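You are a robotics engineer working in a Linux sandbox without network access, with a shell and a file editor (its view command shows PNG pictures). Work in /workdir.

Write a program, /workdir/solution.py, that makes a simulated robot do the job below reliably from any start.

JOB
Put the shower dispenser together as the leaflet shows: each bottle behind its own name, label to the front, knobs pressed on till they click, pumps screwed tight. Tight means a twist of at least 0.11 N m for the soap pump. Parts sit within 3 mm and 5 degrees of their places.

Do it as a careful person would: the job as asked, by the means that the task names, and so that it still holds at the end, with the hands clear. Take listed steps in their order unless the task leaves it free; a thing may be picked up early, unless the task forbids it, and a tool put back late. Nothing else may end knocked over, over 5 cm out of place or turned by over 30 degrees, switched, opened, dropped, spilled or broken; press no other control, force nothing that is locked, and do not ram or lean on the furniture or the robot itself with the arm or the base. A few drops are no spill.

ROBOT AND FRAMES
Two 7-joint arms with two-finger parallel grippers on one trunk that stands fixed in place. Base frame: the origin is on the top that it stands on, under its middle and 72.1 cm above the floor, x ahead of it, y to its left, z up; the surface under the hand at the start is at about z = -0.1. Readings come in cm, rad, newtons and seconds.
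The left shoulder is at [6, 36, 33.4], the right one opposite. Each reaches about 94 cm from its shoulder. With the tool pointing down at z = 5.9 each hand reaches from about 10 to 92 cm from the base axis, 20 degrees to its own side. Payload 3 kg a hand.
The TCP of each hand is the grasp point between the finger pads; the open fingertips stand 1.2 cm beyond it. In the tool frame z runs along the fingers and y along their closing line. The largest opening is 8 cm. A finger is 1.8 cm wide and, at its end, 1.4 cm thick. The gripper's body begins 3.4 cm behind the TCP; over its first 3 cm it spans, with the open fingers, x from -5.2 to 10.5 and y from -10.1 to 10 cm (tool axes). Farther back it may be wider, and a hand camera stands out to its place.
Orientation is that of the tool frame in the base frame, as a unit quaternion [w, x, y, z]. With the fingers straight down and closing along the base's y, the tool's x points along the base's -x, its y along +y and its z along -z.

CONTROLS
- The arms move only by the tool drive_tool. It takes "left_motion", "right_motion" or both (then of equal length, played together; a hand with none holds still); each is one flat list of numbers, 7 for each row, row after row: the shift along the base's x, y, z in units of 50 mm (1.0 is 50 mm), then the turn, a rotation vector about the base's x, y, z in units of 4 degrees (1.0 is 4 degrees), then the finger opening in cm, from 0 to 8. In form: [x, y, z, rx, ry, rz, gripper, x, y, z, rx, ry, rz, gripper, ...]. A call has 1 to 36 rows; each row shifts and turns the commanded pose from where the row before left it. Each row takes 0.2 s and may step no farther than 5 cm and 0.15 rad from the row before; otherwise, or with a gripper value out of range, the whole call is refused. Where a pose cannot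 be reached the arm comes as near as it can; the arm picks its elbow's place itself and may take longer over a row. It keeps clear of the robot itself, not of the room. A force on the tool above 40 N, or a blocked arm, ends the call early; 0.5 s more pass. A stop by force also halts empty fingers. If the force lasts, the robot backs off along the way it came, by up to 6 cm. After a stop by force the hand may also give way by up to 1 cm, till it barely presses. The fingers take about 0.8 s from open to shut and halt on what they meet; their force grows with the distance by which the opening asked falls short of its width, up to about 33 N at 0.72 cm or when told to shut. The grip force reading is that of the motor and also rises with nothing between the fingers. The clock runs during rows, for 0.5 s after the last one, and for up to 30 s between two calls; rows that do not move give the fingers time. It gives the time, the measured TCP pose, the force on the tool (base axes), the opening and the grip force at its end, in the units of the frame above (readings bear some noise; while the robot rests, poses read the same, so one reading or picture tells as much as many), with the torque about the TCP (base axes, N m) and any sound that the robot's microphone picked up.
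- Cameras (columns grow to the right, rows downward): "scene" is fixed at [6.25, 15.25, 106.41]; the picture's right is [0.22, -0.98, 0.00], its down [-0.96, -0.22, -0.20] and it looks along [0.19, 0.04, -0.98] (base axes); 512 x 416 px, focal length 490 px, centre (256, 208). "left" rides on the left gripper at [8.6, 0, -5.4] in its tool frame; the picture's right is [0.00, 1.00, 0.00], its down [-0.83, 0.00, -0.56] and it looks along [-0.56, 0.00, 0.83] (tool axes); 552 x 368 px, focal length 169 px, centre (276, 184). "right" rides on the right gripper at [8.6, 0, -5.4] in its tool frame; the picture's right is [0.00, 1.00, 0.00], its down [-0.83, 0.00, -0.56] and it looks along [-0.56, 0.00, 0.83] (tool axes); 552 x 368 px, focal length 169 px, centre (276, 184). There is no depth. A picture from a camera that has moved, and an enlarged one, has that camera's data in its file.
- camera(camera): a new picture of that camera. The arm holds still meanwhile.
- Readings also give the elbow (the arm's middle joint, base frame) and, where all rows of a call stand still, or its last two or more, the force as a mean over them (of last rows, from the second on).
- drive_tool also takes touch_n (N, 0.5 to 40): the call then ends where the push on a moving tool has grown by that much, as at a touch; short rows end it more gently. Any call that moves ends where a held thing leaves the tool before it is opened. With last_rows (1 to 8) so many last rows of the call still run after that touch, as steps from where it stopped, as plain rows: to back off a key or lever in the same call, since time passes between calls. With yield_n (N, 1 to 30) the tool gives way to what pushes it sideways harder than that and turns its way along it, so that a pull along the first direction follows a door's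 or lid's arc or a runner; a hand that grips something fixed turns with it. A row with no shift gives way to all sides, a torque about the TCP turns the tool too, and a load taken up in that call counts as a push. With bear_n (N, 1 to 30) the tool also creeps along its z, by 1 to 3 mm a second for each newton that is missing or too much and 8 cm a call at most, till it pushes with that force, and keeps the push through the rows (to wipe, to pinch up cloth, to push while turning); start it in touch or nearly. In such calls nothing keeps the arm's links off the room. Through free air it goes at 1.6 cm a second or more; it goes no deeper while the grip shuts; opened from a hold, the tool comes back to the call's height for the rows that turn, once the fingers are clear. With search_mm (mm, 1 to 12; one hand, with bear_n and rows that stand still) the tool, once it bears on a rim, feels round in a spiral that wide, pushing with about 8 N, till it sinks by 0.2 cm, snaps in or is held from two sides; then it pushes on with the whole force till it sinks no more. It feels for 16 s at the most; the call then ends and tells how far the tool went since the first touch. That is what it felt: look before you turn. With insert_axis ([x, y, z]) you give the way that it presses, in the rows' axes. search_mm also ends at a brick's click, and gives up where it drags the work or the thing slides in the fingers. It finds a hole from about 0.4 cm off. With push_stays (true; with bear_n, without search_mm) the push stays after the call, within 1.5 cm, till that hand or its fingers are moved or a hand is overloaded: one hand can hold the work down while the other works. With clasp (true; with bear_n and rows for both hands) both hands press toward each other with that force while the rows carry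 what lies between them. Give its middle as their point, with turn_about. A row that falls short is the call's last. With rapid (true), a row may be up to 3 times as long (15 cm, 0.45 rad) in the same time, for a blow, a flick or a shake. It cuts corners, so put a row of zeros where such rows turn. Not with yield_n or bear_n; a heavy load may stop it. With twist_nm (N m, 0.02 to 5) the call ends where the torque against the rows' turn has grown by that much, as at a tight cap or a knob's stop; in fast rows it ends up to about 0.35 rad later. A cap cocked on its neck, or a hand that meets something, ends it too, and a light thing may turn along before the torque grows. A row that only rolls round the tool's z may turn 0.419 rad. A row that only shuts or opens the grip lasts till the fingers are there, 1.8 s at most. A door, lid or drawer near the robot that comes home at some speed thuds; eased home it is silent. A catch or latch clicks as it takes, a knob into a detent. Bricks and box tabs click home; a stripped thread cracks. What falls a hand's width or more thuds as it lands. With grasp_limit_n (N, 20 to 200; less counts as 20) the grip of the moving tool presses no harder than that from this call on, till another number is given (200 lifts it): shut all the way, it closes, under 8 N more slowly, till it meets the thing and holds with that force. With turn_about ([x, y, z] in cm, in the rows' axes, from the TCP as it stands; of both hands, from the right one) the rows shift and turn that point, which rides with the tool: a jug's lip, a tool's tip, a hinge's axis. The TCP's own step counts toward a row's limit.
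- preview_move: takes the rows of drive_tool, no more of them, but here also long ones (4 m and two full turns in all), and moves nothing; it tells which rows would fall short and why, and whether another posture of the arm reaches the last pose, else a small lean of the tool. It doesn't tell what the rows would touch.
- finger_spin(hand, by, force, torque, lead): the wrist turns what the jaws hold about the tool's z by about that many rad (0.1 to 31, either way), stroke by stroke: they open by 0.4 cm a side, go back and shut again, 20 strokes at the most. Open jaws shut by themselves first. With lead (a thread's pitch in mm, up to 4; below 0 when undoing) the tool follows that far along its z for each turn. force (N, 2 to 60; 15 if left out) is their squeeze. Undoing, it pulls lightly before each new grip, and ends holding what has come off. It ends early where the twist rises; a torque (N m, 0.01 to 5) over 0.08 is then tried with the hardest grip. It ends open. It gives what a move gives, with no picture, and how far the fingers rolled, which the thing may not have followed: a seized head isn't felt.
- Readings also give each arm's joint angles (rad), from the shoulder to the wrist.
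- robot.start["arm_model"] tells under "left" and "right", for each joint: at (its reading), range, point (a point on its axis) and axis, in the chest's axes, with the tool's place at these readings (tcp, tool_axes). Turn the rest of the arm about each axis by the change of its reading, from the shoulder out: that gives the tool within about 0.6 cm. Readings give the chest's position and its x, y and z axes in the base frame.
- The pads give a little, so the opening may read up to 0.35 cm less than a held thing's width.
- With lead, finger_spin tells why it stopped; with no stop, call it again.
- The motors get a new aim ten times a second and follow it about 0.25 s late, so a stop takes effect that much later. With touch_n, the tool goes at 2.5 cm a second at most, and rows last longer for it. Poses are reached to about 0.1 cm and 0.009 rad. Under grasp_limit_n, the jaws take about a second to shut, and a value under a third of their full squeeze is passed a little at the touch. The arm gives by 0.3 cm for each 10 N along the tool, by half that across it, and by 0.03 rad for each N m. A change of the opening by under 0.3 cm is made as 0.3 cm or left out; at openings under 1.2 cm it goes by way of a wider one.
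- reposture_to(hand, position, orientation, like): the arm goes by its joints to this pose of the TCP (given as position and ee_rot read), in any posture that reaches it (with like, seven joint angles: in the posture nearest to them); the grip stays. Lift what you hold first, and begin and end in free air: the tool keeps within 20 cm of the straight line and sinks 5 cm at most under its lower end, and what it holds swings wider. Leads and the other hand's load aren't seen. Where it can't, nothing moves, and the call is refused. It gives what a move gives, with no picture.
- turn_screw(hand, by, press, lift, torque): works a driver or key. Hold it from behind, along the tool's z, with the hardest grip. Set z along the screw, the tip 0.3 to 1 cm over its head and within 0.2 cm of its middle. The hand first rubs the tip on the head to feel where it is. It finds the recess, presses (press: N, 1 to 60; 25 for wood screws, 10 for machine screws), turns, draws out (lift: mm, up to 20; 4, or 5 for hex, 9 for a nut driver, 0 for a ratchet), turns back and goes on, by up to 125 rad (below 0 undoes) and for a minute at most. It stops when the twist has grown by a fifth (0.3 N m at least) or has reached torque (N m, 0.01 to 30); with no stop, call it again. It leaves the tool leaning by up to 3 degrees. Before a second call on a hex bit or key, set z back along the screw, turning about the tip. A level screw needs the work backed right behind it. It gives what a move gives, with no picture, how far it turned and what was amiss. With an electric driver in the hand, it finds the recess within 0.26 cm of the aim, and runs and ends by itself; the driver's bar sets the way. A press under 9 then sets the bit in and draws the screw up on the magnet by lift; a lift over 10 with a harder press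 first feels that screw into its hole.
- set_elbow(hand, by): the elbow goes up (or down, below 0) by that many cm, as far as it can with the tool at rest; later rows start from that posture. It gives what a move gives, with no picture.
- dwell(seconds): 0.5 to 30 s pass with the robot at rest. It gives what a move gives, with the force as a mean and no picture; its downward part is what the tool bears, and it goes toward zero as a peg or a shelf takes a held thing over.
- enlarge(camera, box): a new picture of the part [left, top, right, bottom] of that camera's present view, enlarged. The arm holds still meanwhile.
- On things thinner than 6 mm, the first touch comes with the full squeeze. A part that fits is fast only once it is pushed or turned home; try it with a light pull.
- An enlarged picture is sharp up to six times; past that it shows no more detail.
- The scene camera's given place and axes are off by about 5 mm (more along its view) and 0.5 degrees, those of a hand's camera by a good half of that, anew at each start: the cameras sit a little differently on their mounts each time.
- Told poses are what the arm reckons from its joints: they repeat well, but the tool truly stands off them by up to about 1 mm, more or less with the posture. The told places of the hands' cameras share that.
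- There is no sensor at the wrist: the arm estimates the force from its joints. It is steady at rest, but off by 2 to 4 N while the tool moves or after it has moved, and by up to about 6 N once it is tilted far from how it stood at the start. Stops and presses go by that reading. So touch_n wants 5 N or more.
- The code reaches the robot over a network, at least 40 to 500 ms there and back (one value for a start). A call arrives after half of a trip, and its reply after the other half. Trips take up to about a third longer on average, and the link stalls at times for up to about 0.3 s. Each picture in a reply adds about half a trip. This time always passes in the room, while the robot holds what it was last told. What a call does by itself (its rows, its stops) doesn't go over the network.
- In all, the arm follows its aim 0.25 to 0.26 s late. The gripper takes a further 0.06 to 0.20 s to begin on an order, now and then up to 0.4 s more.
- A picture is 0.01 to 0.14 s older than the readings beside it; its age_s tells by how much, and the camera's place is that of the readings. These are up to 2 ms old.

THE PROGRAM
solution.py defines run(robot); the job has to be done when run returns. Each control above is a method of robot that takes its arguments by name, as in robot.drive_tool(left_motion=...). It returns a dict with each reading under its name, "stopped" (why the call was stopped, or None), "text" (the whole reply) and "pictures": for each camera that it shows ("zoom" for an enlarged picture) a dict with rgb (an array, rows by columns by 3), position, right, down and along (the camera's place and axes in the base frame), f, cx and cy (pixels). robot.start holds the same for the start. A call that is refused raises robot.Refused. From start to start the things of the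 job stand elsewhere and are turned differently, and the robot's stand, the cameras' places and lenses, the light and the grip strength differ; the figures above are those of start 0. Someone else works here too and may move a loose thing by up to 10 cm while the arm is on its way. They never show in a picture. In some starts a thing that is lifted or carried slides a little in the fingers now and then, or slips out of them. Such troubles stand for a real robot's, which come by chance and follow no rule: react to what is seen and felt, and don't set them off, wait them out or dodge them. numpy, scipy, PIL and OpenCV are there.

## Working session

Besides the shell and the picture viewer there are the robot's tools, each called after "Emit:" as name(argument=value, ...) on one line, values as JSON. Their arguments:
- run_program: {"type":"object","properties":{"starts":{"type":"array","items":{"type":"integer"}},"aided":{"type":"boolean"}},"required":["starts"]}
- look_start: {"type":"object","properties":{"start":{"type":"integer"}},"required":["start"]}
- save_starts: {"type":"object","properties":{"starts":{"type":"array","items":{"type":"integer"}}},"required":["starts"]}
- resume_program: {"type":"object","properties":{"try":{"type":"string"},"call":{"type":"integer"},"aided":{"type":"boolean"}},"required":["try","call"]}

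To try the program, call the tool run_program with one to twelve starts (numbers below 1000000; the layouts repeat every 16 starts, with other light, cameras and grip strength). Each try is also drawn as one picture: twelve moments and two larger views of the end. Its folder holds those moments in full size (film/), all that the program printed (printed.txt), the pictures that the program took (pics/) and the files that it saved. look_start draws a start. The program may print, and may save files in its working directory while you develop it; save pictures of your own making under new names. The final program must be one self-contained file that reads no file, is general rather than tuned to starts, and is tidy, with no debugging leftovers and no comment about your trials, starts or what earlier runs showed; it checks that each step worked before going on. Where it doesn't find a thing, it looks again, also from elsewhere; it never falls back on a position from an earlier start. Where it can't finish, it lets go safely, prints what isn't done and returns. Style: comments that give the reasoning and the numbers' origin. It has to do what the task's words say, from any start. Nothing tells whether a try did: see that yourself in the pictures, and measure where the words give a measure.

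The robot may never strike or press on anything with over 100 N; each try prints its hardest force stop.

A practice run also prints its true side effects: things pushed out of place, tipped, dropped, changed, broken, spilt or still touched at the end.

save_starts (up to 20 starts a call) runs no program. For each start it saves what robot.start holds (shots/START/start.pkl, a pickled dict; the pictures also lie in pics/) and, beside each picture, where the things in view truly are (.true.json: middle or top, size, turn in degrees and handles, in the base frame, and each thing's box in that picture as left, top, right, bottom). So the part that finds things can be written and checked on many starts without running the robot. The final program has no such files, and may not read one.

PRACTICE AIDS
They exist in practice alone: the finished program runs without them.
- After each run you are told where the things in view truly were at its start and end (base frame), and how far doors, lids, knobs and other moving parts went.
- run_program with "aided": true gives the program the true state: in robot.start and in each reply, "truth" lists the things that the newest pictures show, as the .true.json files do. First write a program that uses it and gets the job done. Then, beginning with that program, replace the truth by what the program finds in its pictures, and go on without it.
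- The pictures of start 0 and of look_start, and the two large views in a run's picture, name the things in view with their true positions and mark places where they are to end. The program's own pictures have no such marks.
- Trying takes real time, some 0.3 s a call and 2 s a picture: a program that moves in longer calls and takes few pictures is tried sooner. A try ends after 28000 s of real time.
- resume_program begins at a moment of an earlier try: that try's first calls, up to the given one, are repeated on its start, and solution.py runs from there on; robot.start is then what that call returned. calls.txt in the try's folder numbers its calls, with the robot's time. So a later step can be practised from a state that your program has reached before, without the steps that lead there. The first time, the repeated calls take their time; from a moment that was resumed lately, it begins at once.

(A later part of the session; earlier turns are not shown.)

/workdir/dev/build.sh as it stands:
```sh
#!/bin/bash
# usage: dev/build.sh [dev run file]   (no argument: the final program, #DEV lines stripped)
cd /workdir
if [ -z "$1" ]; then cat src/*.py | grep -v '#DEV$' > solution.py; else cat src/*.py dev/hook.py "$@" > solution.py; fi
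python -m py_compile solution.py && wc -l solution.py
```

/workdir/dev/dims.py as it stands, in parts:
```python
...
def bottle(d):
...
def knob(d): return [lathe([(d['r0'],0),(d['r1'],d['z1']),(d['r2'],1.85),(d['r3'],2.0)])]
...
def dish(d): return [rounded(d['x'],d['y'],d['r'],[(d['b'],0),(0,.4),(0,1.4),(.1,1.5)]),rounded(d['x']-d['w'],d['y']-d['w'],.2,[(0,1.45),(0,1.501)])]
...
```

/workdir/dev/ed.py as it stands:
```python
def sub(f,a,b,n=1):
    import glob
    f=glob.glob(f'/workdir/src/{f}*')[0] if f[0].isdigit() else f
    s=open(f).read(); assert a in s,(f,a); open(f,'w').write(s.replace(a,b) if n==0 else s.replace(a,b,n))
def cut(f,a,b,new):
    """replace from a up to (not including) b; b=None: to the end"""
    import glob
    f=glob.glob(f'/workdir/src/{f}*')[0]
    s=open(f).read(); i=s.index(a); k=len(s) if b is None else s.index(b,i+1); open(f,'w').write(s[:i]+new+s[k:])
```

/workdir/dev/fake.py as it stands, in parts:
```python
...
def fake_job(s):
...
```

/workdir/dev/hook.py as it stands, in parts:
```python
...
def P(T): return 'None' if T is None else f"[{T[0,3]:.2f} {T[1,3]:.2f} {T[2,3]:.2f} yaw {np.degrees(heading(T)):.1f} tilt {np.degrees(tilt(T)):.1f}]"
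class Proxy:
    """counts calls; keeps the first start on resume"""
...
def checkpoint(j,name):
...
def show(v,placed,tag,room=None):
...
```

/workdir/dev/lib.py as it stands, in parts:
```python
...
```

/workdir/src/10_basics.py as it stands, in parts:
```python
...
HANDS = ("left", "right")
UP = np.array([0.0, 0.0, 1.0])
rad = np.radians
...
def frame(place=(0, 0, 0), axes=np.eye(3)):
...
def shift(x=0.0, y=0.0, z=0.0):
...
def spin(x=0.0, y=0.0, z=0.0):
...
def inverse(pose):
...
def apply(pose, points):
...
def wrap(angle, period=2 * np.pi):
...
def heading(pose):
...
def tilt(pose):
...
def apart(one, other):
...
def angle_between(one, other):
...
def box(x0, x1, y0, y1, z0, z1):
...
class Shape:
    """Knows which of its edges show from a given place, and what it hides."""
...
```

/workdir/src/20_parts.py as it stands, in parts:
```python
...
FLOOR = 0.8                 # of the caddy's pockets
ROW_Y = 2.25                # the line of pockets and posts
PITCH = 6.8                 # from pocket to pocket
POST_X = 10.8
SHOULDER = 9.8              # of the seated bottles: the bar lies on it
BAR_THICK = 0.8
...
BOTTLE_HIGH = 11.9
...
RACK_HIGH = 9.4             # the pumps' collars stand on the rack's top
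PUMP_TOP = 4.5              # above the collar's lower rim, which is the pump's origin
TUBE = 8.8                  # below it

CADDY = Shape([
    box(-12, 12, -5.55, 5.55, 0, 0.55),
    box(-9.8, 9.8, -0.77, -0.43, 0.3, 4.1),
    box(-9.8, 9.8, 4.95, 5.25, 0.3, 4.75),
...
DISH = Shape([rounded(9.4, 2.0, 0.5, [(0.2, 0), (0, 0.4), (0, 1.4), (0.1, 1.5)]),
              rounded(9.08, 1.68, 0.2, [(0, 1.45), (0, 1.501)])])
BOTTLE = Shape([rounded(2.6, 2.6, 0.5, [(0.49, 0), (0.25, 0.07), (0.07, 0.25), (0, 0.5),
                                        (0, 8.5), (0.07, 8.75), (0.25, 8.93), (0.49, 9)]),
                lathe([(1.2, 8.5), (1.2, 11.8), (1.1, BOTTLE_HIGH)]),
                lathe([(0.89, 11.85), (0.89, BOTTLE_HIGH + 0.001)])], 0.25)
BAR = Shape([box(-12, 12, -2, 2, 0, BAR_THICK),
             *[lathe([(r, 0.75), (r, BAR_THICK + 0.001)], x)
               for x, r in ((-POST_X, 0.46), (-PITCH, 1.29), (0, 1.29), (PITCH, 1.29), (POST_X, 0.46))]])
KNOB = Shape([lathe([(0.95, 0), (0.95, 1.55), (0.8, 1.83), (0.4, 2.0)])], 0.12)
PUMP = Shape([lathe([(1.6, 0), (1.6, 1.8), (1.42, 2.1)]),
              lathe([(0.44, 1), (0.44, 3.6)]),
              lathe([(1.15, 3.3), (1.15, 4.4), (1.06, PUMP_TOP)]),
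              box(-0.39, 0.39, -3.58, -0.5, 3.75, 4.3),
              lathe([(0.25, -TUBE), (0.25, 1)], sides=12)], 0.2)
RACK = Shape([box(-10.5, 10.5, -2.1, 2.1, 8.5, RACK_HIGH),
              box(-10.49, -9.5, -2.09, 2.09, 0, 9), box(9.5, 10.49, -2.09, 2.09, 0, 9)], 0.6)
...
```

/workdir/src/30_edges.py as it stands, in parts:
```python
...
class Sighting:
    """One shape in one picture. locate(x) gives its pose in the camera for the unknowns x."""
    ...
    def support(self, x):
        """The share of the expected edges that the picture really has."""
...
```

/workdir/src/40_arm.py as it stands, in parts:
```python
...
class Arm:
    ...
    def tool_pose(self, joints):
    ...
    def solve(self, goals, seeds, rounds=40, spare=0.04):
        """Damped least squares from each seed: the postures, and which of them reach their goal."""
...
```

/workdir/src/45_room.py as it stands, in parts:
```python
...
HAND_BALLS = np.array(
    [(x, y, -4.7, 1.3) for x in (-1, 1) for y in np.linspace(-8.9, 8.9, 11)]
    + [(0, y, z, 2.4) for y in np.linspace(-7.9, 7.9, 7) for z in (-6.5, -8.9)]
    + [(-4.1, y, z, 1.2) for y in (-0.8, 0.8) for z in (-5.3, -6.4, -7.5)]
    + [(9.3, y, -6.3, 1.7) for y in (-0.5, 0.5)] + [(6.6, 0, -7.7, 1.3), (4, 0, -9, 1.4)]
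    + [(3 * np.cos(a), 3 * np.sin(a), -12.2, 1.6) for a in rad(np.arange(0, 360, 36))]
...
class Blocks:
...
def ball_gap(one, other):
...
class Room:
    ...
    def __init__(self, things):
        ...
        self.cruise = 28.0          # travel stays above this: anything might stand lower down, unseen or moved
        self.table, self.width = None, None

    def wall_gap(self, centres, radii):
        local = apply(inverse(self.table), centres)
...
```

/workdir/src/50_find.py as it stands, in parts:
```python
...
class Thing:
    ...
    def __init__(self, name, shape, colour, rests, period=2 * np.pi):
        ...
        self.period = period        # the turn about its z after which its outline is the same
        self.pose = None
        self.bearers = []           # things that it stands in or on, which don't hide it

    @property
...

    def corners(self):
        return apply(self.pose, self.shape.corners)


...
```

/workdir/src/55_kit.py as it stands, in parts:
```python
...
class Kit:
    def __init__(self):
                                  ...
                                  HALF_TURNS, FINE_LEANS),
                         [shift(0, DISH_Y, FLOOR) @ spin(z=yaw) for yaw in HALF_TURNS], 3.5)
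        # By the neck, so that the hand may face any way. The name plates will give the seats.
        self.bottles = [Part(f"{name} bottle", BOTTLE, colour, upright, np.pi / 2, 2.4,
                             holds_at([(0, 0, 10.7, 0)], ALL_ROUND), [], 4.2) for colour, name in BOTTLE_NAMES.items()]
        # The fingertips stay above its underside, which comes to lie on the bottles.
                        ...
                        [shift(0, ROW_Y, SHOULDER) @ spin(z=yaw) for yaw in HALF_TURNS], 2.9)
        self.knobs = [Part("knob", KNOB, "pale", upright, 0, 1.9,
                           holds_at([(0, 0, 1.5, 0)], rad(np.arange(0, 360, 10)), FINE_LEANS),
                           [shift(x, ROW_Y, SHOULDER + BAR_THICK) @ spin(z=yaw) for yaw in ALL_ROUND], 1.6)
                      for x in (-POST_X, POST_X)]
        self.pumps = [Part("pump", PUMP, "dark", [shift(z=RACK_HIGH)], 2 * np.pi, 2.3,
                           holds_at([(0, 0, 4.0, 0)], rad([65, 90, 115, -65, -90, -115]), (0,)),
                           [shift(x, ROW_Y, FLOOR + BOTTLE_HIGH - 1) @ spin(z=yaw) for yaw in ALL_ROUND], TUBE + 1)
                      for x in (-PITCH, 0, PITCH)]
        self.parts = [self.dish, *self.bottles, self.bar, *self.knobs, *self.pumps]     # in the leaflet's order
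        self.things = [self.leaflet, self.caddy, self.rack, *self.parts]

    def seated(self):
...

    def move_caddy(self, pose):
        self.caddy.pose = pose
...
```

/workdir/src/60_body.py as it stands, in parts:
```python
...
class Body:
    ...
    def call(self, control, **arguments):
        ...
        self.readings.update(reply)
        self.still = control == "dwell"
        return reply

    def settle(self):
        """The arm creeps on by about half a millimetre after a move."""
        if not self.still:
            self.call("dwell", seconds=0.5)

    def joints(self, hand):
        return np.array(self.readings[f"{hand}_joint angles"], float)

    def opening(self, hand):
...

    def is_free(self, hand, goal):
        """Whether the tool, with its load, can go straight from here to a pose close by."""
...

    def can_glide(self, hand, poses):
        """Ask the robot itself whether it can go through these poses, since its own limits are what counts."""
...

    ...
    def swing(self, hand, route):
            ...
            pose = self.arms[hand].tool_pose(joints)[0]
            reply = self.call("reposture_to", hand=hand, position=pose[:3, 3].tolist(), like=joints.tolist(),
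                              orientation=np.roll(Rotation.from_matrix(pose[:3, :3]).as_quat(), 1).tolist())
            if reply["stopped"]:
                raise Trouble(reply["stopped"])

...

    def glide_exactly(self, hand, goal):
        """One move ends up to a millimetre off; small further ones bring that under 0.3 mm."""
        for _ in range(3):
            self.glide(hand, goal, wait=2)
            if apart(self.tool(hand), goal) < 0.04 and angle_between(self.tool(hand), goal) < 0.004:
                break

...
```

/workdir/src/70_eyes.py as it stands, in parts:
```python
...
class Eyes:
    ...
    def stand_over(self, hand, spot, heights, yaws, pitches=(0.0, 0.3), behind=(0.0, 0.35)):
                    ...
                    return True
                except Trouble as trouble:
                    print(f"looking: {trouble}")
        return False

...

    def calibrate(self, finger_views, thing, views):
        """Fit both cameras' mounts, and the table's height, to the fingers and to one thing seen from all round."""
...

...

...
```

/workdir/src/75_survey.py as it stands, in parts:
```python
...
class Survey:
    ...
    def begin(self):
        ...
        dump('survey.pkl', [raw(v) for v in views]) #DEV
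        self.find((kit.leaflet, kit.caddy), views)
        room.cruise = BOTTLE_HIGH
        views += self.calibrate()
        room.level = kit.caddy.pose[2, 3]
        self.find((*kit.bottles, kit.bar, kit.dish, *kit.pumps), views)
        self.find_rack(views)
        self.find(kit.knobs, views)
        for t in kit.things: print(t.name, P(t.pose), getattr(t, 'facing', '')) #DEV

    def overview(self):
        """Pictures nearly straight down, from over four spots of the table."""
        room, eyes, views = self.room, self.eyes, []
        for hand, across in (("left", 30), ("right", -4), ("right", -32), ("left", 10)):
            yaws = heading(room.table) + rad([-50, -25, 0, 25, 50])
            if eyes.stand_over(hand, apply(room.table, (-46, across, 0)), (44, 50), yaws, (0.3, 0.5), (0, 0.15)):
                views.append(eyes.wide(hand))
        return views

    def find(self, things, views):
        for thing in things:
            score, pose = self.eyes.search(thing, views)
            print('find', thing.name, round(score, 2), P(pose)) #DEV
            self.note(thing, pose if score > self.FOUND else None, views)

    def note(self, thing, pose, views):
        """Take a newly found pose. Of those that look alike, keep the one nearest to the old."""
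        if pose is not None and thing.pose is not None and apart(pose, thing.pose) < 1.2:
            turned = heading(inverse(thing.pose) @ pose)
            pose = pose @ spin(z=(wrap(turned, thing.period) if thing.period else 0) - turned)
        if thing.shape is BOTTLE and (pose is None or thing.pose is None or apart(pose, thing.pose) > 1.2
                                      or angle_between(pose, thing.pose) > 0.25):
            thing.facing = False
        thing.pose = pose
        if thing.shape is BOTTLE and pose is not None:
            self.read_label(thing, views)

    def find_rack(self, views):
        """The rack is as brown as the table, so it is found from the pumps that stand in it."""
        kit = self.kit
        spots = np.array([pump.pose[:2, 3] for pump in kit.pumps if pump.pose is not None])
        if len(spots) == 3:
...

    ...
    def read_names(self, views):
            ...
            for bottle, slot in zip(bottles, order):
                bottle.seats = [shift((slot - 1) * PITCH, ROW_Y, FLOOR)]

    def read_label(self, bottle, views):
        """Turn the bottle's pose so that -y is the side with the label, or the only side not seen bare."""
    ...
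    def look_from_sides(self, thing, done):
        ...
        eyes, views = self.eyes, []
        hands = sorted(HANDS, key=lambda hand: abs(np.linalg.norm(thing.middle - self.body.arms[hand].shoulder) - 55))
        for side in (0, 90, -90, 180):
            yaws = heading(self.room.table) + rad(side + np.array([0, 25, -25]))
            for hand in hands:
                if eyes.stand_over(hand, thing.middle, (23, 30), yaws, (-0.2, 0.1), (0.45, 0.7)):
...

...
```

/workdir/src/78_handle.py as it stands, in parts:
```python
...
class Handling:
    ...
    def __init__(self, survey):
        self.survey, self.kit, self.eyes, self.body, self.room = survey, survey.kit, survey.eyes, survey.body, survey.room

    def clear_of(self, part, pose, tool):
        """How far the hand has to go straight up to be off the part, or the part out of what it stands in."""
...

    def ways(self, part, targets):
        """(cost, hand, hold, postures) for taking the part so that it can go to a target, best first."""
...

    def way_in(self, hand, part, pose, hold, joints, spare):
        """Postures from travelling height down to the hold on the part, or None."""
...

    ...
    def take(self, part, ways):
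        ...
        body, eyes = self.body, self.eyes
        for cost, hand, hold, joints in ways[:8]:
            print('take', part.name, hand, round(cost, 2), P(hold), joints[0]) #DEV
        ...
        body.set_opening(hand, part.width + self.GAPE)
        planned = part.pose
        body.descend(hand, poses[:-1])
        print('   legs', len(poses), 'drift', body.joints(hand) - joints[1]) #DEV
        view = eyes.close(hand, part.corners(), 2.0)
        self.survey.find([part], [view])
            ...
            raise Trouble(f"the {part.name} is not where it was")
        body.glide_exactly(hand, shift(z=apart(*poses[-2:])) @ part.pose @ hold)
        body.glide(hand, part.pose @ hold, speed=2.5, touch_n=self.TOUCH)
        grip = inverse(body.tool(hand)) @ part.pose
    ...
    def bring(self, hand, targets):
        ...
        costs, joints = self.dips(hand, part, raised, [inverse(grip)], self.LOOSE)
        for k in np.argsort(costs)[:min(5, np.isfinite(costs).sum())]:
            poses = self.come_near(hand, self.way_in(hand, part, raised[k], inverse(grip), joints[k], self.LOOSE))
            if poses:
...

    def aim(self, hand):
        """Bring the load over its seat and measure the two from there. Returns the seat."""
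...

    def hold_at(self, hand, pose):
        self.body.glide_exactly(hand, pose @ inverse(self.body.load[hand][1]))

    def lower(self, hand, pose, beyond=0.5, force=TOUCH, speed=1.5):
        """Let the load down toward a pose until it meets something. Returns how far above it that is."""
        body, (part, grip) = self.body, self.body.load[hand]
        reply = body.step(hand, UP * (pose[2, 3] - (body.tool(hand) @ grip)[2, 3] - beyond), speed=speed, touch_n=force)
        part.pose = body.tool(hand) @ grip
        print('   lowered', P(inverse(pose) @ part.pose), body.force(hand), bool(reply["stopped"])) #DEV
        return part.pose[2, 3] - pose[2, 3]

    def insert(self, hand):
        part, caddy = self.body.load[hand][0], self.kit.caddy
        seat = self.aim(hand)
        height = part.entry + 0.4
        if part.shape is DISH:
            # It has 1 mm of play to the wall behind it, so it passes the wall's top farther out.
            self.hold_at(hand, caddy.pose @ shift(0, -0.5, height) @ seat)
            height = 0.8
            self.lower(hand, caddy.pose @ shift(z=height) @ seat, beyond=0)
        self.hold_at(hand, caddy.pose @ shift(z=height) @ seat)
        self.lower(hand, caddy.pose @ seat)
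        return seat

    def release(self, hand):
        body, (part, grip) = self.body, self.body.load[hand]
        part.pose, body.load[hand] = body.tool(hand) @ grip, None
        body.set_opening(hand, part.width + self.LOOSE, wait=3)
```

```bash
cd /workdir
python - <<'E'
import sys; sys.path.insert(0,'dev')
from ed import *
# ---- parts
sub('20','''TUBE = 8.8                  # below it
''','''TUBE = 8.8                  # below it
THREAD_TOP = 11.5           # height of the collar's rim in the caddy where the thread takes it
LEAD = 0.3                  # of the thread, per turn
THREAD = 4 * np.pi          # it is two turns long, so the nozzle ends as it was set on
''')
sub('20','''RACK = Shape(''','''NOZZLE = Shape(PUMP.solids[3:4], 0.2)
RACK = Shape(''')
# ---- kit
cut('55','''        self.knobs = [''','''        self.things = [''','''        self.knobs = [Part("knob", KNOB, "pale", upright, 0, 1.9,
                           holds_at([(0, 0, 1.5, 0)], rad(np.arange(0, 360, 10)), FINE_LEANS),
                           [shift(x, ROW_Y, SHOULDER + BAR_THICK) @ spin(z=yaw)
                            for x in (-POST_X, POST_X) for yaw in ALL_ROUND], 1.4) for _ in range(2)]
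        # By the head, with the nozzle between the fingers: at the collar they would sweep into the knobs.
        self.pumps = [Part("pump", PUMP, "dark", [shift(z=RACK_HIGH)], 2 * np.pi, 2.3,
                           holds_at([(0, 0, 4.0, 0)], rad([90, -90]), (0,))
                           + holds_at([(0, 0, 4.0, 0.5)], rad([65, 90, 115, -65, -90, -115])),
                           [shift(x, ROW_Y, THREAD_TOP) for x in (-PITCH, 0, PITCH)], TUBE + 1.2) for _ in range(3)]
        self.parts = [self.dish, *self.bottles, self.bar, *self.knobs, *self.pumps]     # in the leaflet's order
''')
sub('55','''HALF_TURNS], 3.5)''','''HALF_TURNS], 3.3)''')
sub('55','''[], 4.2)''','''[], 4.0)''')
sub('55','''    def move_caddy(''','''    def free_seats(self, part):
        taken = [other.seat for other in self.seated() if other is not part and other.shape is part.shape]
        return [seat for seat in part.seats if all(apart(seat, other) > 2 for other in taken)]

    def move_caddy(''')
sub('50','''        self.pose = None
        self.bearers''','''        self.pose = None
        self.last_seen = None       # where to begin looking for it
        self.bearers''')
sub('50','''    def corners(self):
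''','''    def lose(self):
        if self.pose is not None:
            self.pose, self.last_seen = None, self.middle

    def corners(self):
''')
# ---- body
sub('60','''        self.still = control == "dwell"
        return reply
''','''        self.still = control == "dwell"
        for hand, load in self.load.items():
            if load:
                part, grip = load
                part.pose = self.tool(hand) @ grip
                if self.opening(hand) < 0.4 * part.width:
                    self.load[hand] = None
                    part.lose()
                    raise Trouble(f"the {part.name} slipped out of the fingers")
        return reply
''')
cut('60','''    def is_free(self''','''    def can_glide''','''    def free_steps(self, hand, poses, blocks, balls):
        """How many of these tool poses, which lead on from the present one, the arm can pass through."""
        arm, joints = self.arms[hand], [self.joints(hand)]
        for pose in poses:
            reached, good = arm.solve(pose, joints[-1:])
            if not good[0]:
                break
            joints.append(reached[0])
        joints = np.array(joints)
        slacks = np.array([self.arm_slack(hand, joints, blocks, False),
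                           self.tool_gap(arm.tool_pose(joints), balls, blocks) - 0.8,
                           ball_gap(self.balls(hand, joints), self.balls(other_than(hand))) - self.NEAR_GAP])
        return int(np.cumprod(np.all(slacks >= np.minimum(slacks[:, :1] - 0.1, 0), 0)).sum()) - 1

    def is_free(self, hand, goal):
        """Whether the tool, with its load, can go straight from here to a pose close by."""
        poses = [between(self.tool(hand), goal, k / 6) for k in range(1, 7)]
        return self.free_steps(hand, poses, self.surroundings(), self.travel_balls(hand)) == len(poses)

''')
sub('60','''    def glide_exactly(self, hand, goal):
        """One move ends up to a millimetre off; small further ones bring that under 0.3 mm."""
        for _ in range(3):
            self.glide(hand, goal, wait=2)
            if apart(self.tool(hand), goal) < 0.04 and angle_between(self.tool(hand), goal) < 0.004:
''','''    def glide_exactly(self, hand, goal, within=0.04):
        """One move ends up to a millimetre off; small further ones take up the rest."""
        for _ in range(3):
            self.glide(hand, goal, speed=4.0, wait=2)
            if apart(self.tool(hand), goal) < within and angle_between(self.tool(hand), goal) < within / 8:
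''')
sub('60','''            reply = self.call("reposture_to", hand=hand, position=pose[:3, 3].tolist(), like=joints.tolist(),
                              orientation=np.roll(Rotation.from_matrix(pose[:3, :3]).as_quat(), 1).tolist())
''','''            reply = self.call("reposture_to", hand=hand, position=pose[:3, 3].tolist(), like=joints.tolist(),
                              orientation=np.roll(Rotation.from_matrix(pose[:3, :3]).as_quat(), 1).tolist())
            if np.abs(self.joints(hand) - joints).max() > 0.3: print('   POSTURE', joints, self.joints(hand)) #DEV
''')
sub('70','''                except Trouble as trouble:
                    print(f"looking: {trouble}")
''','''                except NoWay:
                    continue
''')
# ---- survey
cut('75','''        self.find((kit.leaflet, kit.caddy), views)''','''    def find(self''','''        self.find((kit.leaflet, kit.caddy), views)
        self.locate(kit.leaflet, kit.caddy)
        room.cruise = BOTTLE_HIGH
        views += self.calibrate()
        room.level = kit.caddy.pose[2, 3]
        self.find((*kit.bottles, kit.bar, kit.dish, *kit.pumps), views)
        self.locate(*kit.bottles, kit.bar, kit.dish, *kit.pumps)
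        self.find_rack(views)
        self.find(kit.knobs, views)
        self.locate(*kit.knobs)
        # The bar's wooden rest stays behind when the bar is taken.
        room.occupied = [(BAR, kit.bar.pose)]
        if not kit.bottles[0].seats and not self.look_from_sides(kit.caddy, self.read_names):
            raise Trouble("the names on the caddy could not be read")
        for t in kit.things: print(t.name, P(t.pose), getattr(t, 'facing', '')) #DEV

    def overview(self):
        """Pictures nearly straight down, from over four spots of the table."""
        room, eyes, views = self.room, self.eyes, []
        for hand, across in (("left", 30), ("right", -4), ("right", -32), ("left", 10)):
            yaws = heading(room.table) + rad([-50, -25, 0, 25, 50])
            if eyes.stand_over(hand, apply(room.table, (-46, across, 0)), (44, 50), yaws, (0.3, 0.5), (0, 0.15)):
                views.append(eyes.wide(hand))
        return views

    def hands_for(self, spot):
        """An empty hand first, then the one with the spot nearer to the middle of its reach."""
        body = self.body
        return sorted(HANDS, key=lambda hand: (body.load[hand] is not None,
                                               abs(np.linalg.norm((spot - body.arms[hand].shoulder)[:2]) - 48)))

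    def looks(self, thing):
        """Fresh pictures: of where the thing last was, then of the whole table, spot by spot."""
        eyes, room = self.eyes, self.room
        spots = [apply(room.table, (deep, across, 0)) for across in (0, -26, 26, -52, 52) for deep in (-52, -28)]
        if thing.last_seen is not None:
            spots = [thing.last_seen] + sorted(spots, key=lambda spot: np.linalg.norm(spot - thing.last_seen))
        for spot in spots:
            for hand in self.hands_for(spot):
                if eyes.stand_over(hand, spot, (30, 36, 44), heading(room.table) + rad(np.arange(-90, 91, 30)), (0.2, 0.45),
                                   (0, 0.2)):
                    yield [eyes.wide(hand), eyes.wide("scene")]
                    break

    def locate(self, *things):
        """Go looking for those of the things whose place isn't known."""
        for thing in things:
            if thing.pose is None:
                for views in self.looks(thing):
                    self.review(views[0])
                    self.find([thing], views, thing.rests)
                    if thing.pose is not None:
                        break
                else:
                    raise Trouble(f"the {thing.name} is nowhere to be seen")

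    def review(self, view):
        """Check the loose things that this picture shows well. Returns those that are no longer there."""
        held = [load[0] for load in self.body.load.values() if load]
        gone = []
        for part in self.kit.parts:
            if part.pose is not None and part.seat is None and part not in held:
                score, share = likeness(view, part, part.pose, self.eyes.hidden(view, part))
                sight = view.pose[:3, 3] - part.middle
                if share > 0.7 and np.linalg.norm(sight) < min(40, 2.2 * sight[2]):
                    if score < 0.35: print('   review', part.name, round(score, 2), round(share, 2)) #DEV
                    if score < 0.15:
                        gone.append(part)
        for part in gone:
            part.lose()
        return gone

''')
cut('75','''    def find(self''','''    def note(''','''    def find(self, things, views, rests=None):
        for thing in things:
            score, pose = self.eyes.search(thing, views, rests)
            print('find', thing.name, round(score, 2), P(pose)) #DEV
            if score > self.FOUND:
                self.note(thing, pose, views)
            else:
                thing.lose()

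''')
cut('75','''        if pose is not None and thing.pose is not None and apart''','''    def find_rack''','''        stayed = thing.pose is not None and apart(pose, thing.pose) < 1.2
        if stayed:
            turned = heading(inverse(thing.pose) @ pose)
            pose = pose @ spin(z=(wrap(turned, thing.period) if thing.period else 0) - turned)
            stayed = angle_between(pose, thing.pose) < 0.25
        thing.pose = pose
        if thing.shape is BOTTLE:
            thing.facing &= stayed
            self.read_label(thing, views)

''')
cut('75','''        spots = np.array([pump.pose[:2, 3]''','''    def calibrate(self''','''        spots = np.array([pump.pose[:2, 3] for pump in kit.pumps])
        along = np.linalg.svd(spots - spots.mean(0))[2][0]
        guess = shift(*spots.mean(0), self.room.level) @ spin(z=np.arctan2(along[1], along[0]))
        kit.rack.pose = self.eyes.measure(kit.rack, guess, views, (0.3, 0.3, 0, 0, 0, 0.03), (0.4, 0))[0]
        for pump in kit.pumps:
            pump.bearers = [kit.rack]

''')
sub('75','''                bottle.seats = [shift((slot - 1) * PITCH, ROW_Y, FLOOR)]
''','''                bottle.seats = [shift((slot - 1) * PITCH, ROW_Y, FLOOR)]
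        return bool(bottles[0].seats)
''')
sub('75','''        hands = sorted(HANDS, key=lambda hand: abs(np.linalg.norm(thing.middle - self.body.arms[hand].shoulder) - 55))
''','')
sub('75','for hand in hands:','for hand in self.hands_for(thing.middle):')
sub('45','''        self.table, self.width = None, None
''','''        self.table, self.width = None, None
        self.occupied = []          # (shape, pose) of places where nothing should be put down
''')
# ---- handling
sub('78','''survey.body, survey.room
''','''survey.body, survey.room
        self.tried = []     # (hand, posture) of the ways tried with the present part
''')
cut('78','''    def ways(self''','''    def way_in(''','''    def picks(self, part):
        """(cost, hand, hold, postures) of each way to take the part."""
        found = []
        for hand in HANDS:
            costs, joints = self.dips(hand, part, [part.pose], [hold for _, hold in part.holds], self.GAPE)
            found += [(cost + extra, hand, hold, postures)
                      for (extra, hold), cost, postures in zip(part.holds, costs, joints) if np.isfinite(cost)]
        return found

    def ways(self, part, picks, targets):
        """Those picks with which the part can go to one of the targets, at their whole cost."""
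        found = []
        for hand in HANDS:
            own = [pick for pick in picks if pick[1] == hand]
            if own:
                ends = self.dips(hand, part, targets * len(own), [pick[2] for pick in own for _ in targets], self.LOOSE)[0]
                found += [(pick[0] + end, *pick[1:])
                          for pick, end in zip(own, ends.reshape(len(own), -1).min(1)) if np.isfinite(end)]
        return found

    def best_first(self, ways):
        """Up to eight of the ways. Each one tried counts against those like it, so that retries differ."""
        ways = list(ways)
        for _ in range(min(8, len(ways))):
            way = ways.pop(int(np.argmin([
                cost + 0.7 * sum(hand == used and np.abs(postures[0] - joints).max() < 0.4 for used, joints in self.tried)
                for cost, hand, _, postures in ways])))
            self.tried.append((way[1], way[3][0]))
            yield way

''')
sub('78','in ways[:8]:','in self.best_first(ways):')
sub('78','''        planned = part.pose
''','''        planned = part.pose
        for gone in self.survey.review(eyes.wide(hand)):
            raise Trouble(f"the {gone.name} is not where it was")
''')
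sub('78','''@ part.pose @ hold)
        body.glide(hand, part''','''@ part.pose @ hold, 0.08)
        body.glide(hand, part''')
sub('78','''        for k in np.argsort(costs)[:min(5, np.isfinite(costs).sum())]:
''','''        for _, _, k, _ in self.best_first((costs[k], hand, k, joints[k]) for k in np.flatnonzero(np.isfinite(costs))):
''')
cut('78','''    def aim(self''',None,'''    def hold_at(self, hand, pose):
        self.body.glide_exactly(hand, pose @ inverse(self.body.load[hand][1]))

    def lower(self, hand, pose, beyond=0.5, force=TOUCH, speed=1.5):
        """Let the load down toward a pose until it meets something. Returns how far above it that is."""
        part = self.body.load[hand][0]
        self.body.step(hand, UP * (pose[2, 3] - part.pose[2, 3] - beyond), speed=speed, touch_n=force)
        print('   lowered', P(inverse(pose) @ part.pose), self.body.force(hand), bool(self.body.readings["stopped"])) #DEV
        return part.pose[2, 3] - pose[2, 3]

    def release(self, hand, spare=LOOSE):
        part, self.body.load[hand] = self.body.load[hand][0], None
        self.body.set_opening(hand, part.width + spare, wait=3)

    def free_spots(self, part):
        """Poses on the bare table with room for a hand all round, the easiest to reach first."""
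        room, body = self.room, self.body
        spots = apply(room.table, list(itertools.product(np.arange(-66, -15, 5), np.arange(-55, 56, 5), [room.level])))
        blocks = Blocks(room.placed([part]) + room.occupied + body.fixed)
        size = np.linalg.norm(part.shape.corners[:, :2], axis=1).max()
        gaps = blocks.gap((spots + UP)[:, None], np.array([size]), 12.0)
        unease = np.sort([np.abs(np.linalg.norm((spots - arm.shoulder)[:, :2], axis=1) - 52)
                          for arm in body.arms.values()], 0)
        order = np.argsort(unease[0] + 0.4 * unease[1] - 2 * gaps)
        return [frame(spots[k]) @ spin(z=heading(self.kit.caddy.pose) + yaw)
                for k in order[gaps[order] > 2][:12:2] for yaw in ALL_ROUND]

    def set_down(self, hand):
        """Stand the load on the table, to take it anew from there."""
        part = self.body.load[hand][0]
        spots = self.free_spots(part)
        spot = spots[self.bring(hand, spots)]
        self.measure_grip(hand)
        self.hold_at(hand, shift(z=1.0) @ spot)
        if self.lower(hand, spot) > 0.4:
            raise Trouble(f"something is under the {part.name}")
        self.release(hand, self.GAPE)
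        part.pose = spot
        self.body.rise(hand)


''')
E
cat > src/79_fit.py <<'E'
# ---------------------------------------------------------------------------
# Fitting parts to the caddy
# ---------------------------------------------------------------------------

class Fitting:
    HOME = 0.25         # a part that stops higher than this above its seat isn't in (3 mm are allowed)

    def __init__(self, handling):
        self.handling, self.survey = handling, handling.survey
        self.kit, self.eyes, self.body = handling.kit, handling.eyes, handling.body

    def fit(self, hand):
        """Put the load in its place, make it fast if it is a knob or a pump, and let go."""
        part = self.body.load[hand][0]
        seats = self.kit.free_seats(part)
        seat = seats[self.handling.bring(hand, [self.kit.caddy.pose @ seat for seat in seats])]
        self.aim(hand)
        work = {DISH: self.lay_in, KNOB: self.press_on, PUMP: self.set_on}.get(part.shape, self.slide_in)
        work(hand, part, seat)

    def aim(self, hand):
        """Measure load and caddy with one camera in one posture, so that their errors cancel."""
        body, caddy, here = self.body, self.kit.caddy, self.body.tool(hand)
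        if body.load[hand][0].shape in (BAR, DISH):
            # These hide what they go onto, so the hand steps aside for the picture, best to the front.
            front = -here[:3, 1] * np.sign(here[:3, 1] @ caddy.pose[:3, 1])
            asides = [frame(side * front + back * here[:3, 0] * (1, 1, 0) + up * UP) @ here
                      for side in (5, -5, 3) for up in (1.5, 6, 12) for back in (3, 0)]
            body.glide(hand, next((aside for aside in asides if body.is_free(hand, aside)), here), speed=4.0)
        self.survey.measure_caddy([self.eyes.close(hand, caddy.corners(), 1.0)])
        if apart(body.tool(hand), here) > 1:
            body.glide(hand, here, speed=4.0)
        self.handling.measure_grip(hand)

    def feel_in(self, hand, part, seat):
        """The part bears on a rim: feel round for the opening. Returns its height above the seat."""
        self.body.step(hand, wait=3, bear_n=10.0, search_mm=4.0, insert_axis=[0.0, 0.0, -1.0])
        print('   FELT', P(inverse(self.kit.caddy.pose @ seat) @ part.pose)) #DEV
        return (inverse(self.kit.caddy.pose @ seat) @ part.pose)[2, 3]

    def let_go(self, hand, part, seat):
        self.handling.release(hand)
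        part.seat = seat
        self.kit.move_caddy(self.kit.caddy.pose)

    def slide_in(self, hand, part, seat, height=None):
        goal = self.kit.caddy.pose @ seat
        self.handling.hold_at(hand, shift(z=height or part.entry + 0.4) @ goal)
        if self.handling.lower(hand, goal) > self.HOME:
            self.feel_in(hand, part, seat)
            if self.handling.lower(hand, goal) > self.HOME:
                raise Trouble(f"the {part.name} did not go down into its place")
        self.let_go(hand, part, seat)

    def lay_in(self, hand, dish, seat):
        """The dish has 1 mm of play to the wall behind it, so it comes down farther out, to just over the lip."""
        out = self.kit.caddy.pose @ shift(y=-0.5) @ seat
        self.handling.hold_at(hand, shift(z=dish.entry + 0.4) @ out)
        if self.handling.lower(hand, shift(z=0.65) @ out, beyond=0) > 0.4:
            raise Trouble("the dish met something on its way down")
        self.slide_in(hand, dish, seat, 0.65)

    # -- knobs ------------------------------------------------------------------

    def press(self, hand):
        """Push down ever harder, up to a third over the 25 N that such a fit may take. Whether it clicked."""
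        for force in (16.0, 22.0, 28.0, 33.0):
            # The arm gives by 0.3 cm for each 10 N, and the knob has up to 0.5 cm left to go.
            text = self.body.step(hand, -UP * (0.6 + 0.035 * force), speed=0.6, touch_n=force)["text"]
            print('   press', force, self.body.tool(hand)[2, 3], self.body.force(hand), "snap" in text) #DEV
            if "snap" in text or "click" in text:
                return True
        return False

    def press_on(self, hand, knob, seat):
        goal = self.kit.caddy.pose @ seat
        self.handling.hold_at(hand, shift(z=knob.entry + 0.3) @ goal)
        # Its bore is a sliding fit that takes about 10 N.
        if self.handling.lower(hand, goal, force=12.0, speed=0.6) > 1.0 and self.feel_in(hand, knob, seat) > 1.0:
            raise Trouble("the knob did not find its pin")
        if "snap" not in self.body.readings["text"] and not self.press(hand):
            raise Trouble("the knob did not click")
        self.let_go(hand, knob, seat)

    # -- pumps --------------------------------------------------------------------

    def set_on(self, hand, pump, seat):
        handling = self.handling
        handling.hold_at(hand, shift(z=pump.entry + 0.4) @ self.kit.caddy.pose @ seat)
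        if handling.lower(hand, shift(z=2.0) @ self.kit.caddy.pose @ seat, beyond=0, speed=2.5) > 0.5:
            raise Trouble("the pump's tube did not go into the bottle")
        self.aim(hand)
        goal = self.kit.caddy.pose @ seat
        handling.hold_at(hand, shift(z=1.5) @ goal)
        if handling.lower(hand, goal, speed=1.0) > 0.4 and self.feel_in(hand, pump, seat) > 0.4:
            raise Trouble("the pump's collar did not go over the neck")
        self.screw(hand, pump, seat)

    def room_to_turn(self, hand, pump):
        """How far the hand can go on clockwise round the pump."""
        body, axis = self.body, frame(pump.pose[:3, 3])
        here = body.tool(hand)
        most = body.arms[hand].high[6] - 0.25 - body.joints(hand)[6]
        if tilt(here) < np.pi - 0.1:
            most = min(most, 0.6)       # a leaning hand would swing the whole arm round
        angles = np.arange(0.15, most, 0.15)
        poses = [axis @ spin(z=-angle) @ inverse(axis) @ here for angle in angles]
        return 0.15 * body.free_steps(hand, poses, body.surroundings(), HAND_BALLS)

    def slip(self, hand, pump):
        """How far the pump has stayed behind the fingers since the last look, going by its nozzle."""
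        view = self.eyes.close(hand, apply(pump.pose, box(-3, 3, -3, 3, 2, PUMP_TOP)), 0.5)
        head = [(Shape(pump.shape.solids[2:3]), pump.pose)]
        hidden = view.robot | covered(view, [(Shape(pump.shape.solids[:3]), pump.pose)])
        nozzle = Thing("nozzle", NOZZLE, "dark", [])
        sighting = Sighting(view, NOZZLE, lambda x: inverse(view.pose) @ pump.pose @ spin(z=x[0]), head)
        angles = rad(np.arange(-12, 73, 3))
        scores = [sighting.support([angle]) + likeness(view, nozzle, pump.pose @ spin(z=angle), hidden)[0] for angle in angles]
        behind = fit([sighting], [1.0], (0.2, 0), angles[[np.argmax(scores)]])[0]
        pump.pose = pump.pose @ spin(z=behind)
        self.body.load[hand] = pump, inverse(self.body.tool(hand)) @ pump.pose
        show(view, [(PUMP, pump.pose)], 'slip') #DEV
        print('   slip', round(np.degrees(behind), 1), round(max(scores), 2), round(np.median(scores), 2)) #DEV
        return behind

    def shift_grip(self, hand, pump, pose):
        """Let go, pass over the nozzle, and take the head again with the wrist wound back."""
        body, arm = self.body, self.body.arms[hand]
        self.handling.release(hand, self.handling.GAPE)
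        body.step(hand, 2.4 * UP, speed=5.0)
        # The nozzle may point to either side of the hand, so the holds are half a turn apart.
        here, hold = body.tool(hand), pose @ pump.holds[0][1]
        back = body.joints(hand)[6] - arm.low[6] - 0.25
        back -= (heading(here) + back - heading(hold)) % np.pi
        hold = frame(hold[:3, 3]) @ pointing_down(heading(here) + back + np.pi)
        above = shift(z=2.4) @ hold
        if tilt(here) < np.pi - 0.05:
            body.glide(hand, above @ spin(z=back), speed=4.0)
        body.step(hand, twist=back * UP, rate=1.5)
        body.glide_exactly(hand, above, 0.07)
        body.glide(hand, hold, speed=2.5, touch_n=self.handling.TOUCH)
        body.set_opening(hand, 0, wait=3)
        body.load[hand] = pump, inverse(body.tool(hand)) @ pose
        pump.pose = pose

    def screw(self, hand, pump, seat):
        """Turn the pump until the fingers, at their full grip, slip round its head.

        That takes about 0.4 N m. The torque estimate is off by 0.2 N m, too much to tell 0.11 by."""
        body, turned, resisted = self.body, 0.0, False
        for _ in range(30):
            pose = self.kit.caddy.pose @ seat @ shift(z=-LEAD * turned / (2 * np.pi)) @ spin(z=-turned)
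            if self.room_to_turn(hand, pump) < 0.4 or (turned and tilt(body.tool(hand)) < np.pi - 0.1):
                self.shift_grip(hand, pump, pose)
            before, about = heading(body.tool(hand)), (pump.pose - body.tool(hand))[:3, 3].tolist()
            if resisted or turned > THREAD - 0.3:
                body.step(hand, twist=-0.4 * UP, rate=0.3, twist_nm=0.8, turn_about=about)
                resisted = False
            else:
                angle = min(self.room_to_turn(hand, pump), THREAD - 0.15 - turned)
                resisted = body.step(hand, -UP * LEAD * angle / (2 * np.pi), -angle * UP, rate=0.74, twist_nm=0.5,
                                     turn_about=about, **({} if turned else {"bear_n": 5.0}))["stopped"]
            behind = self.slip(hand, pump)
            turned += (before - heading(body.tool(hand)) + 0.3) % (2 * np.pi) - 0.3 - behind
            print('   turned', round(turned, 2), resisted, P(inverse(self.kit.caddy.pose @ seat) @ pump.pose), body.force(hand)) #DEV
            if behind > 0.12:
                if turned < THREAD / 2:
                    raise Trouble("the pump jammed early on its thread")
                self.let_go(hand, pump, seat @ shift(z=-LEAD * turned / (2 * np.pi)) @ spin(z=-turned))
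                return
        raise Trouble("the pump does not get tight")


E
cat > src/80_job.py <<'E'
# ---------------------------------------------------------------------------
# The job
# ---------------------------------------------------------------------------

class Job:
    ATTEMPTS = 8        # for each part

    def __init__(self, robot):
        self.kit = Kit()
        self.room = Room(self.kit.things)
        self.body = Body(robot, self.room)
        self.eyes = Eyes(self.body)
        self.survey = Survey(self.kit, self.eyes)
        self.handling = Handling(self.survey)
        self.fitting = Fitting(self.handling)
        self.robot = robot #DEV

    def work(self):
        self.survey.begin()
        for part in self.kit.parts:
            checkpoint(self, self.kit.parts.index(part)) #DEV
            self.assemble(part)

    def assemble(self, part):
        self.handling.tried.clear()
        for _ in range(self.ATTEMPTS):
            try:
                self.clear_hands()
                self.attempt(part)
            except Trouble as trouble:
                print(f"{part.name}: {trouble}")
                print('TROUBLE at call', self.robot.n) #DEV
            if part.seat is not None:
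                return
        raise Trouble(f"the {part.name} could not be fitted")

    def attempt(self, part):
        handling, kit = self.handling, self.kit
        self.survey.locate(kit.caddy, part, *kit.bottles)
        hand = next((hand for hand, load in self.body.load.items() if load), None)
        if hand is None:
            self.survey.find_label(part)
            picks = handling.picks(part)
            ways = handling.ways(part, picks, [kit.caddy.pose @ seat for seat in kit.free_seats(part)])
            # If the easy holds don't suit the seat, the part is first moved to an open place.
            if min([way[0] for way in ways] + [np.inf]) > min([pick[0] for pick in picks] + [np.inf]) + 2.5 \
                    and part.shape is not PUMP:
                print('RELAY') #DEV
                handling.set_down(handling.take(part, picks))
                return
            hand = handling.take(part, ways)
        try:
            self.fitting.fit(hand)
        except NoWay:
            if part.shape is PUMP:
                raise
            handling.set_down(hand)

    def clear_hands(self):
        body = self.body
        for hand in HANDS:
            if not body.load[hand] and body.asked[hand] == 0:
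                body.set_opening(hand, body.opening(hand) + 1.0, wait=3)
            body.rise(hand)

    def leave(self):
        for hand in HANDS:
            if self.body.load[hand]:
                self.handling.set_down(hand)
        self.clear_hands()


def run(robot):
    robot = Proxy(robot) #DEV
    job = Job(robot)
    for stage in (job.work, job.leave):
        try:
            stage()
        except Trouble as trouble:
            print(f"Stopped: {trouble}.")
    missing = [part.name for part in job.kit.parts if part.seat is None]
    print("Not done: " + ", ".join(missing) if missing else "The dispenser is put together.")
    print('cpu', time.process_time()) #DEV
E
: > dev/r0.py
cat > dev/t3.py <<'E'
from fake import *
for s in map(int,sys.argv[1:]):
    j=fake_job(s);b=j.body;t0=time.time();out=[];k=j.kit;H=j.handling;j.room.cruise=BOTTLE_HIGH
    for i,t in enumerate(k.bottles): t.seats=[shift((i-1)*PITCH,ROW_Y,FLOOR)]
    for t in k.parts:
        if t.pose is not None:
            pk=H.picks(t);w=H.ways(t,pk,[k.caddy.pose@x for x in k.free_seats(t)]);r='---';H.tried=[]
            m=lambda w:min([x[0] for x in w]+[np.inf]);rel=m(w)>m(pk)+2.5
            for n,(c,h,g,q) in enumerate(H.best_first(pk if rel else w)):
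                way=H.way_in(h,t,t.pose,g,q,H.GAPE)
                if way: r=f"#{n} {h[0]}{c:.1f}/{180-np.degrees(tilt(g)):.0f}/{len(way)-2}";break
            out.append(f"{t.name[:2]} {'RELAY ' if rel else ''}"+r)
        t.seat=k.free_seats(t)[0];k.move_caddy(k.caddy.pose)
    print(s,' | '.join(out).replace('#0 ',''),round(time.time()-t0,1),flush=True)
E
dev/build.sh dev/r0.py; (python dev/t3.py 0 1 2 3 4 5 6 7 > /tmp/a.txt 2>&1 &  python dev/t3.py 8 9 10 11 12 13 14 15 >/tmp/b.txt 2>&1; wait); cat /tmp/a.txt /tmp/b.txt
```

```text
2132 solution.py
0 dr r1.2/0/1 | sh l1.3/17/1 | co l4.2/34/1 | bo l2.1/34/1 | lo l0.5/0/1 | kn r0.1/0/1 | kn r1.8/17/1 | pu r0.1/0/1 | pu r0.1/0/1 | pu r0.1/0/1 12.8
1 dr r0.7/0/1 | sh l2.6/34/1 | co l1.2/0/1 | bo l2.3/34/1 | lo l0.7/0/1 | kn r4.7/46/1 | kn r0.4/0/1 | pu r0.1/0/1 | pu r0.1/0/1 | pu l0.2/0/1 9.6
2 dr l1.6/0/2 | sh r0.2/0/1 | co r0.2/0/2 | bo l0.1/0/2 | lo r0.3/0/1 | kn l2.5/17/1 | kn r1.9/17/1 | pu r0.1/0/1 | pu r0.1/0/1 | pu r0.1/0/1 10.1
3 dr r3.9/26/1 | sh l0.1/0/1 | co r0.4/0/1 | bo l0.2/0/1 | lo l0.3/0/1 | kn r1.4/0/1 | kn r1.1/0/1 | pu r0.1/0/1 | pu r0.3/0/1 | pu r0.6/0/1 9.7
4 dr r5.2/0/2 | sh r0.2/0/1 | co r0.2/0/1 | bo l0.1/0/1 | lo r0.3/0/1 | kn l0.4/0/1 | kn r2.5/0/2 | pu r0.7/0/1 | pu r0.5/0/1 | pu r0.1/0/1 12.8
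5 dr RELAY r2.6/34/1 | sh l0.3/0/1 | co l1.4/17/1 | bo l0.2/0/1 | lo l3.1/0/1 | kn --- | kn --- | pu r1.7/17/1 | pu r1.8/17/1 | pu r1.9/17/1 6.6
6 dr l2.4/9/2 | sh r0.2/0/2 | co r0.2/0/1 | bo l0.4/0/1 | lo r0.2/0/1 | kn l2.2/17/2 | kn l2.2/17/2 | pu r0.7/0/1 | pu r0.6/0/1 | pu r0.9/0/1 8.9
7 dr RELAY r3.9/9/1 | sh r0.9/0/1 | co r1.5/17/1 | bo l0.1/0/1 | lo l0.3/0/1 | kn r5.9/17/2 | kn r4.7/17/2 | pu r1.9/17/1 | pu r1.8/17/1 | pu r2.1/17/1 9.0
8 dr l2.2/0/2 | sh r0.3/0/1 | co r0.2/0/1 | bo l0.1/0/1 | lo r0.3/0/1 | kn l1.0/9/1 | kn r1.7/0/2 | pu r0.4/0/1 | pu r0.2/0/1 | pu r0.1/0/1 12.1
9 dr l2.0/9/1 | sh r2.1/17/1 | co r3.3/0/1 | bo l1.2/0/1 | lo r1.7/0/1 | kn --- | kn r1.4/0/1 | pu l0.2/0/1 | pu l0.3/0/1 | pu r1.5/0/1 9.5
10 dr RELAY r4.7/9/1 | sh r0.2/0/1 | co r0.2/0/1 | bo l0.1/0/1 | lo l0.2/0/1 | kn l1.8/17/1 | kn r3.6/0/2 | pu r1.3/0/1 | pu r1.0/0/1 | pu r0.4/0/1 8.6
11 dr l3.0/0/1 | sh l0.2/0/1 | co l0.2/0/1 | bo l0.2/0/1 | lo l0.3/0/1 | kn l0.7/9/2 | kn r2.6/17/1 | pu r0.5/0/1 | pu r0.4/0/1 | pu r1.0/0/1 13.8
12 dr l3.1/0/1 | sh r0.3/0/1 | co r0.3/0/1 | bo r0.5/0/1 | lo r0.2/0/1 | kn l0.1/0/1 | kn r3.2/34/1 | pu r0.3/0/1 | pu r0.2/0/1 | pu r0.4/0/1 14.0
13 dr RELAY r2.6/0/2 | sh l0.5/0/1 | co r1.4/17/1 | bo l0.1/0/1 | lo l0.3/0/1 | kn l1.2/9/2 | kn l1.1/9/2 | pu r0.9/0/1 | pu r1.3/0/1 | pu r1.7/17/1 12.0
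14 dr l3.6/9/2 | sh r1.2/17/1 | co r1.2/17/1 | bo l0.4/0/1 | lo l0.3/0/1 | kn l1.1/9/2 | kn r2.9/9/2 | pu r0.6/0/1 | pu r1.2/0/1 | pu r1.6/17/1 10.4
15 dr l3.8/9/2 | sh l0.6/0/1 | co r0.2/0/1 | bo l0.1/0/2 | lo l0.2/0/1 | kn r1.2/0/1 | kn r2.1/17/1 | pu r0.1/0/1 | pu r0.1/0/1 | pu r0.1/0/1 8.1
```

```bash
cd /workdir
python - <<'E'
import sys; sys.path.insert(0,'dev')
from ed import *
sub('dev/hook.py',"""            return r
        return f""","""            for t in r.get('truth') or []:
                old=s.seen.setdefault(t['name'],[]);c=np.array(t['centre'])
                if not any(np.linalg.norm(c-o[0])<.35 and abs(t.get('tilt',0)-o[1])<4 for o in old):
                    old.append((c,t.get('tilt',0)))
                    if not any(s.last.get(x+'_grasp_force',0)>8 and np.linalg.norm(c-s.last[x+'_position'])<9 for x in HANDS) or 'heard' in r['text']: print('   TRUTH',t['name'],t['centre'],t['yaw'],t.get('tilt'),file=s.log,flush=True)
            s.last.update(r)
            return r
        return f""")
sub('dev/hook.py',"s.n=n;","s.n=n; s.seen={}; s.last={};")
E
dev/build.sh dev/r0.py
```

```text
2138 solution.py
```

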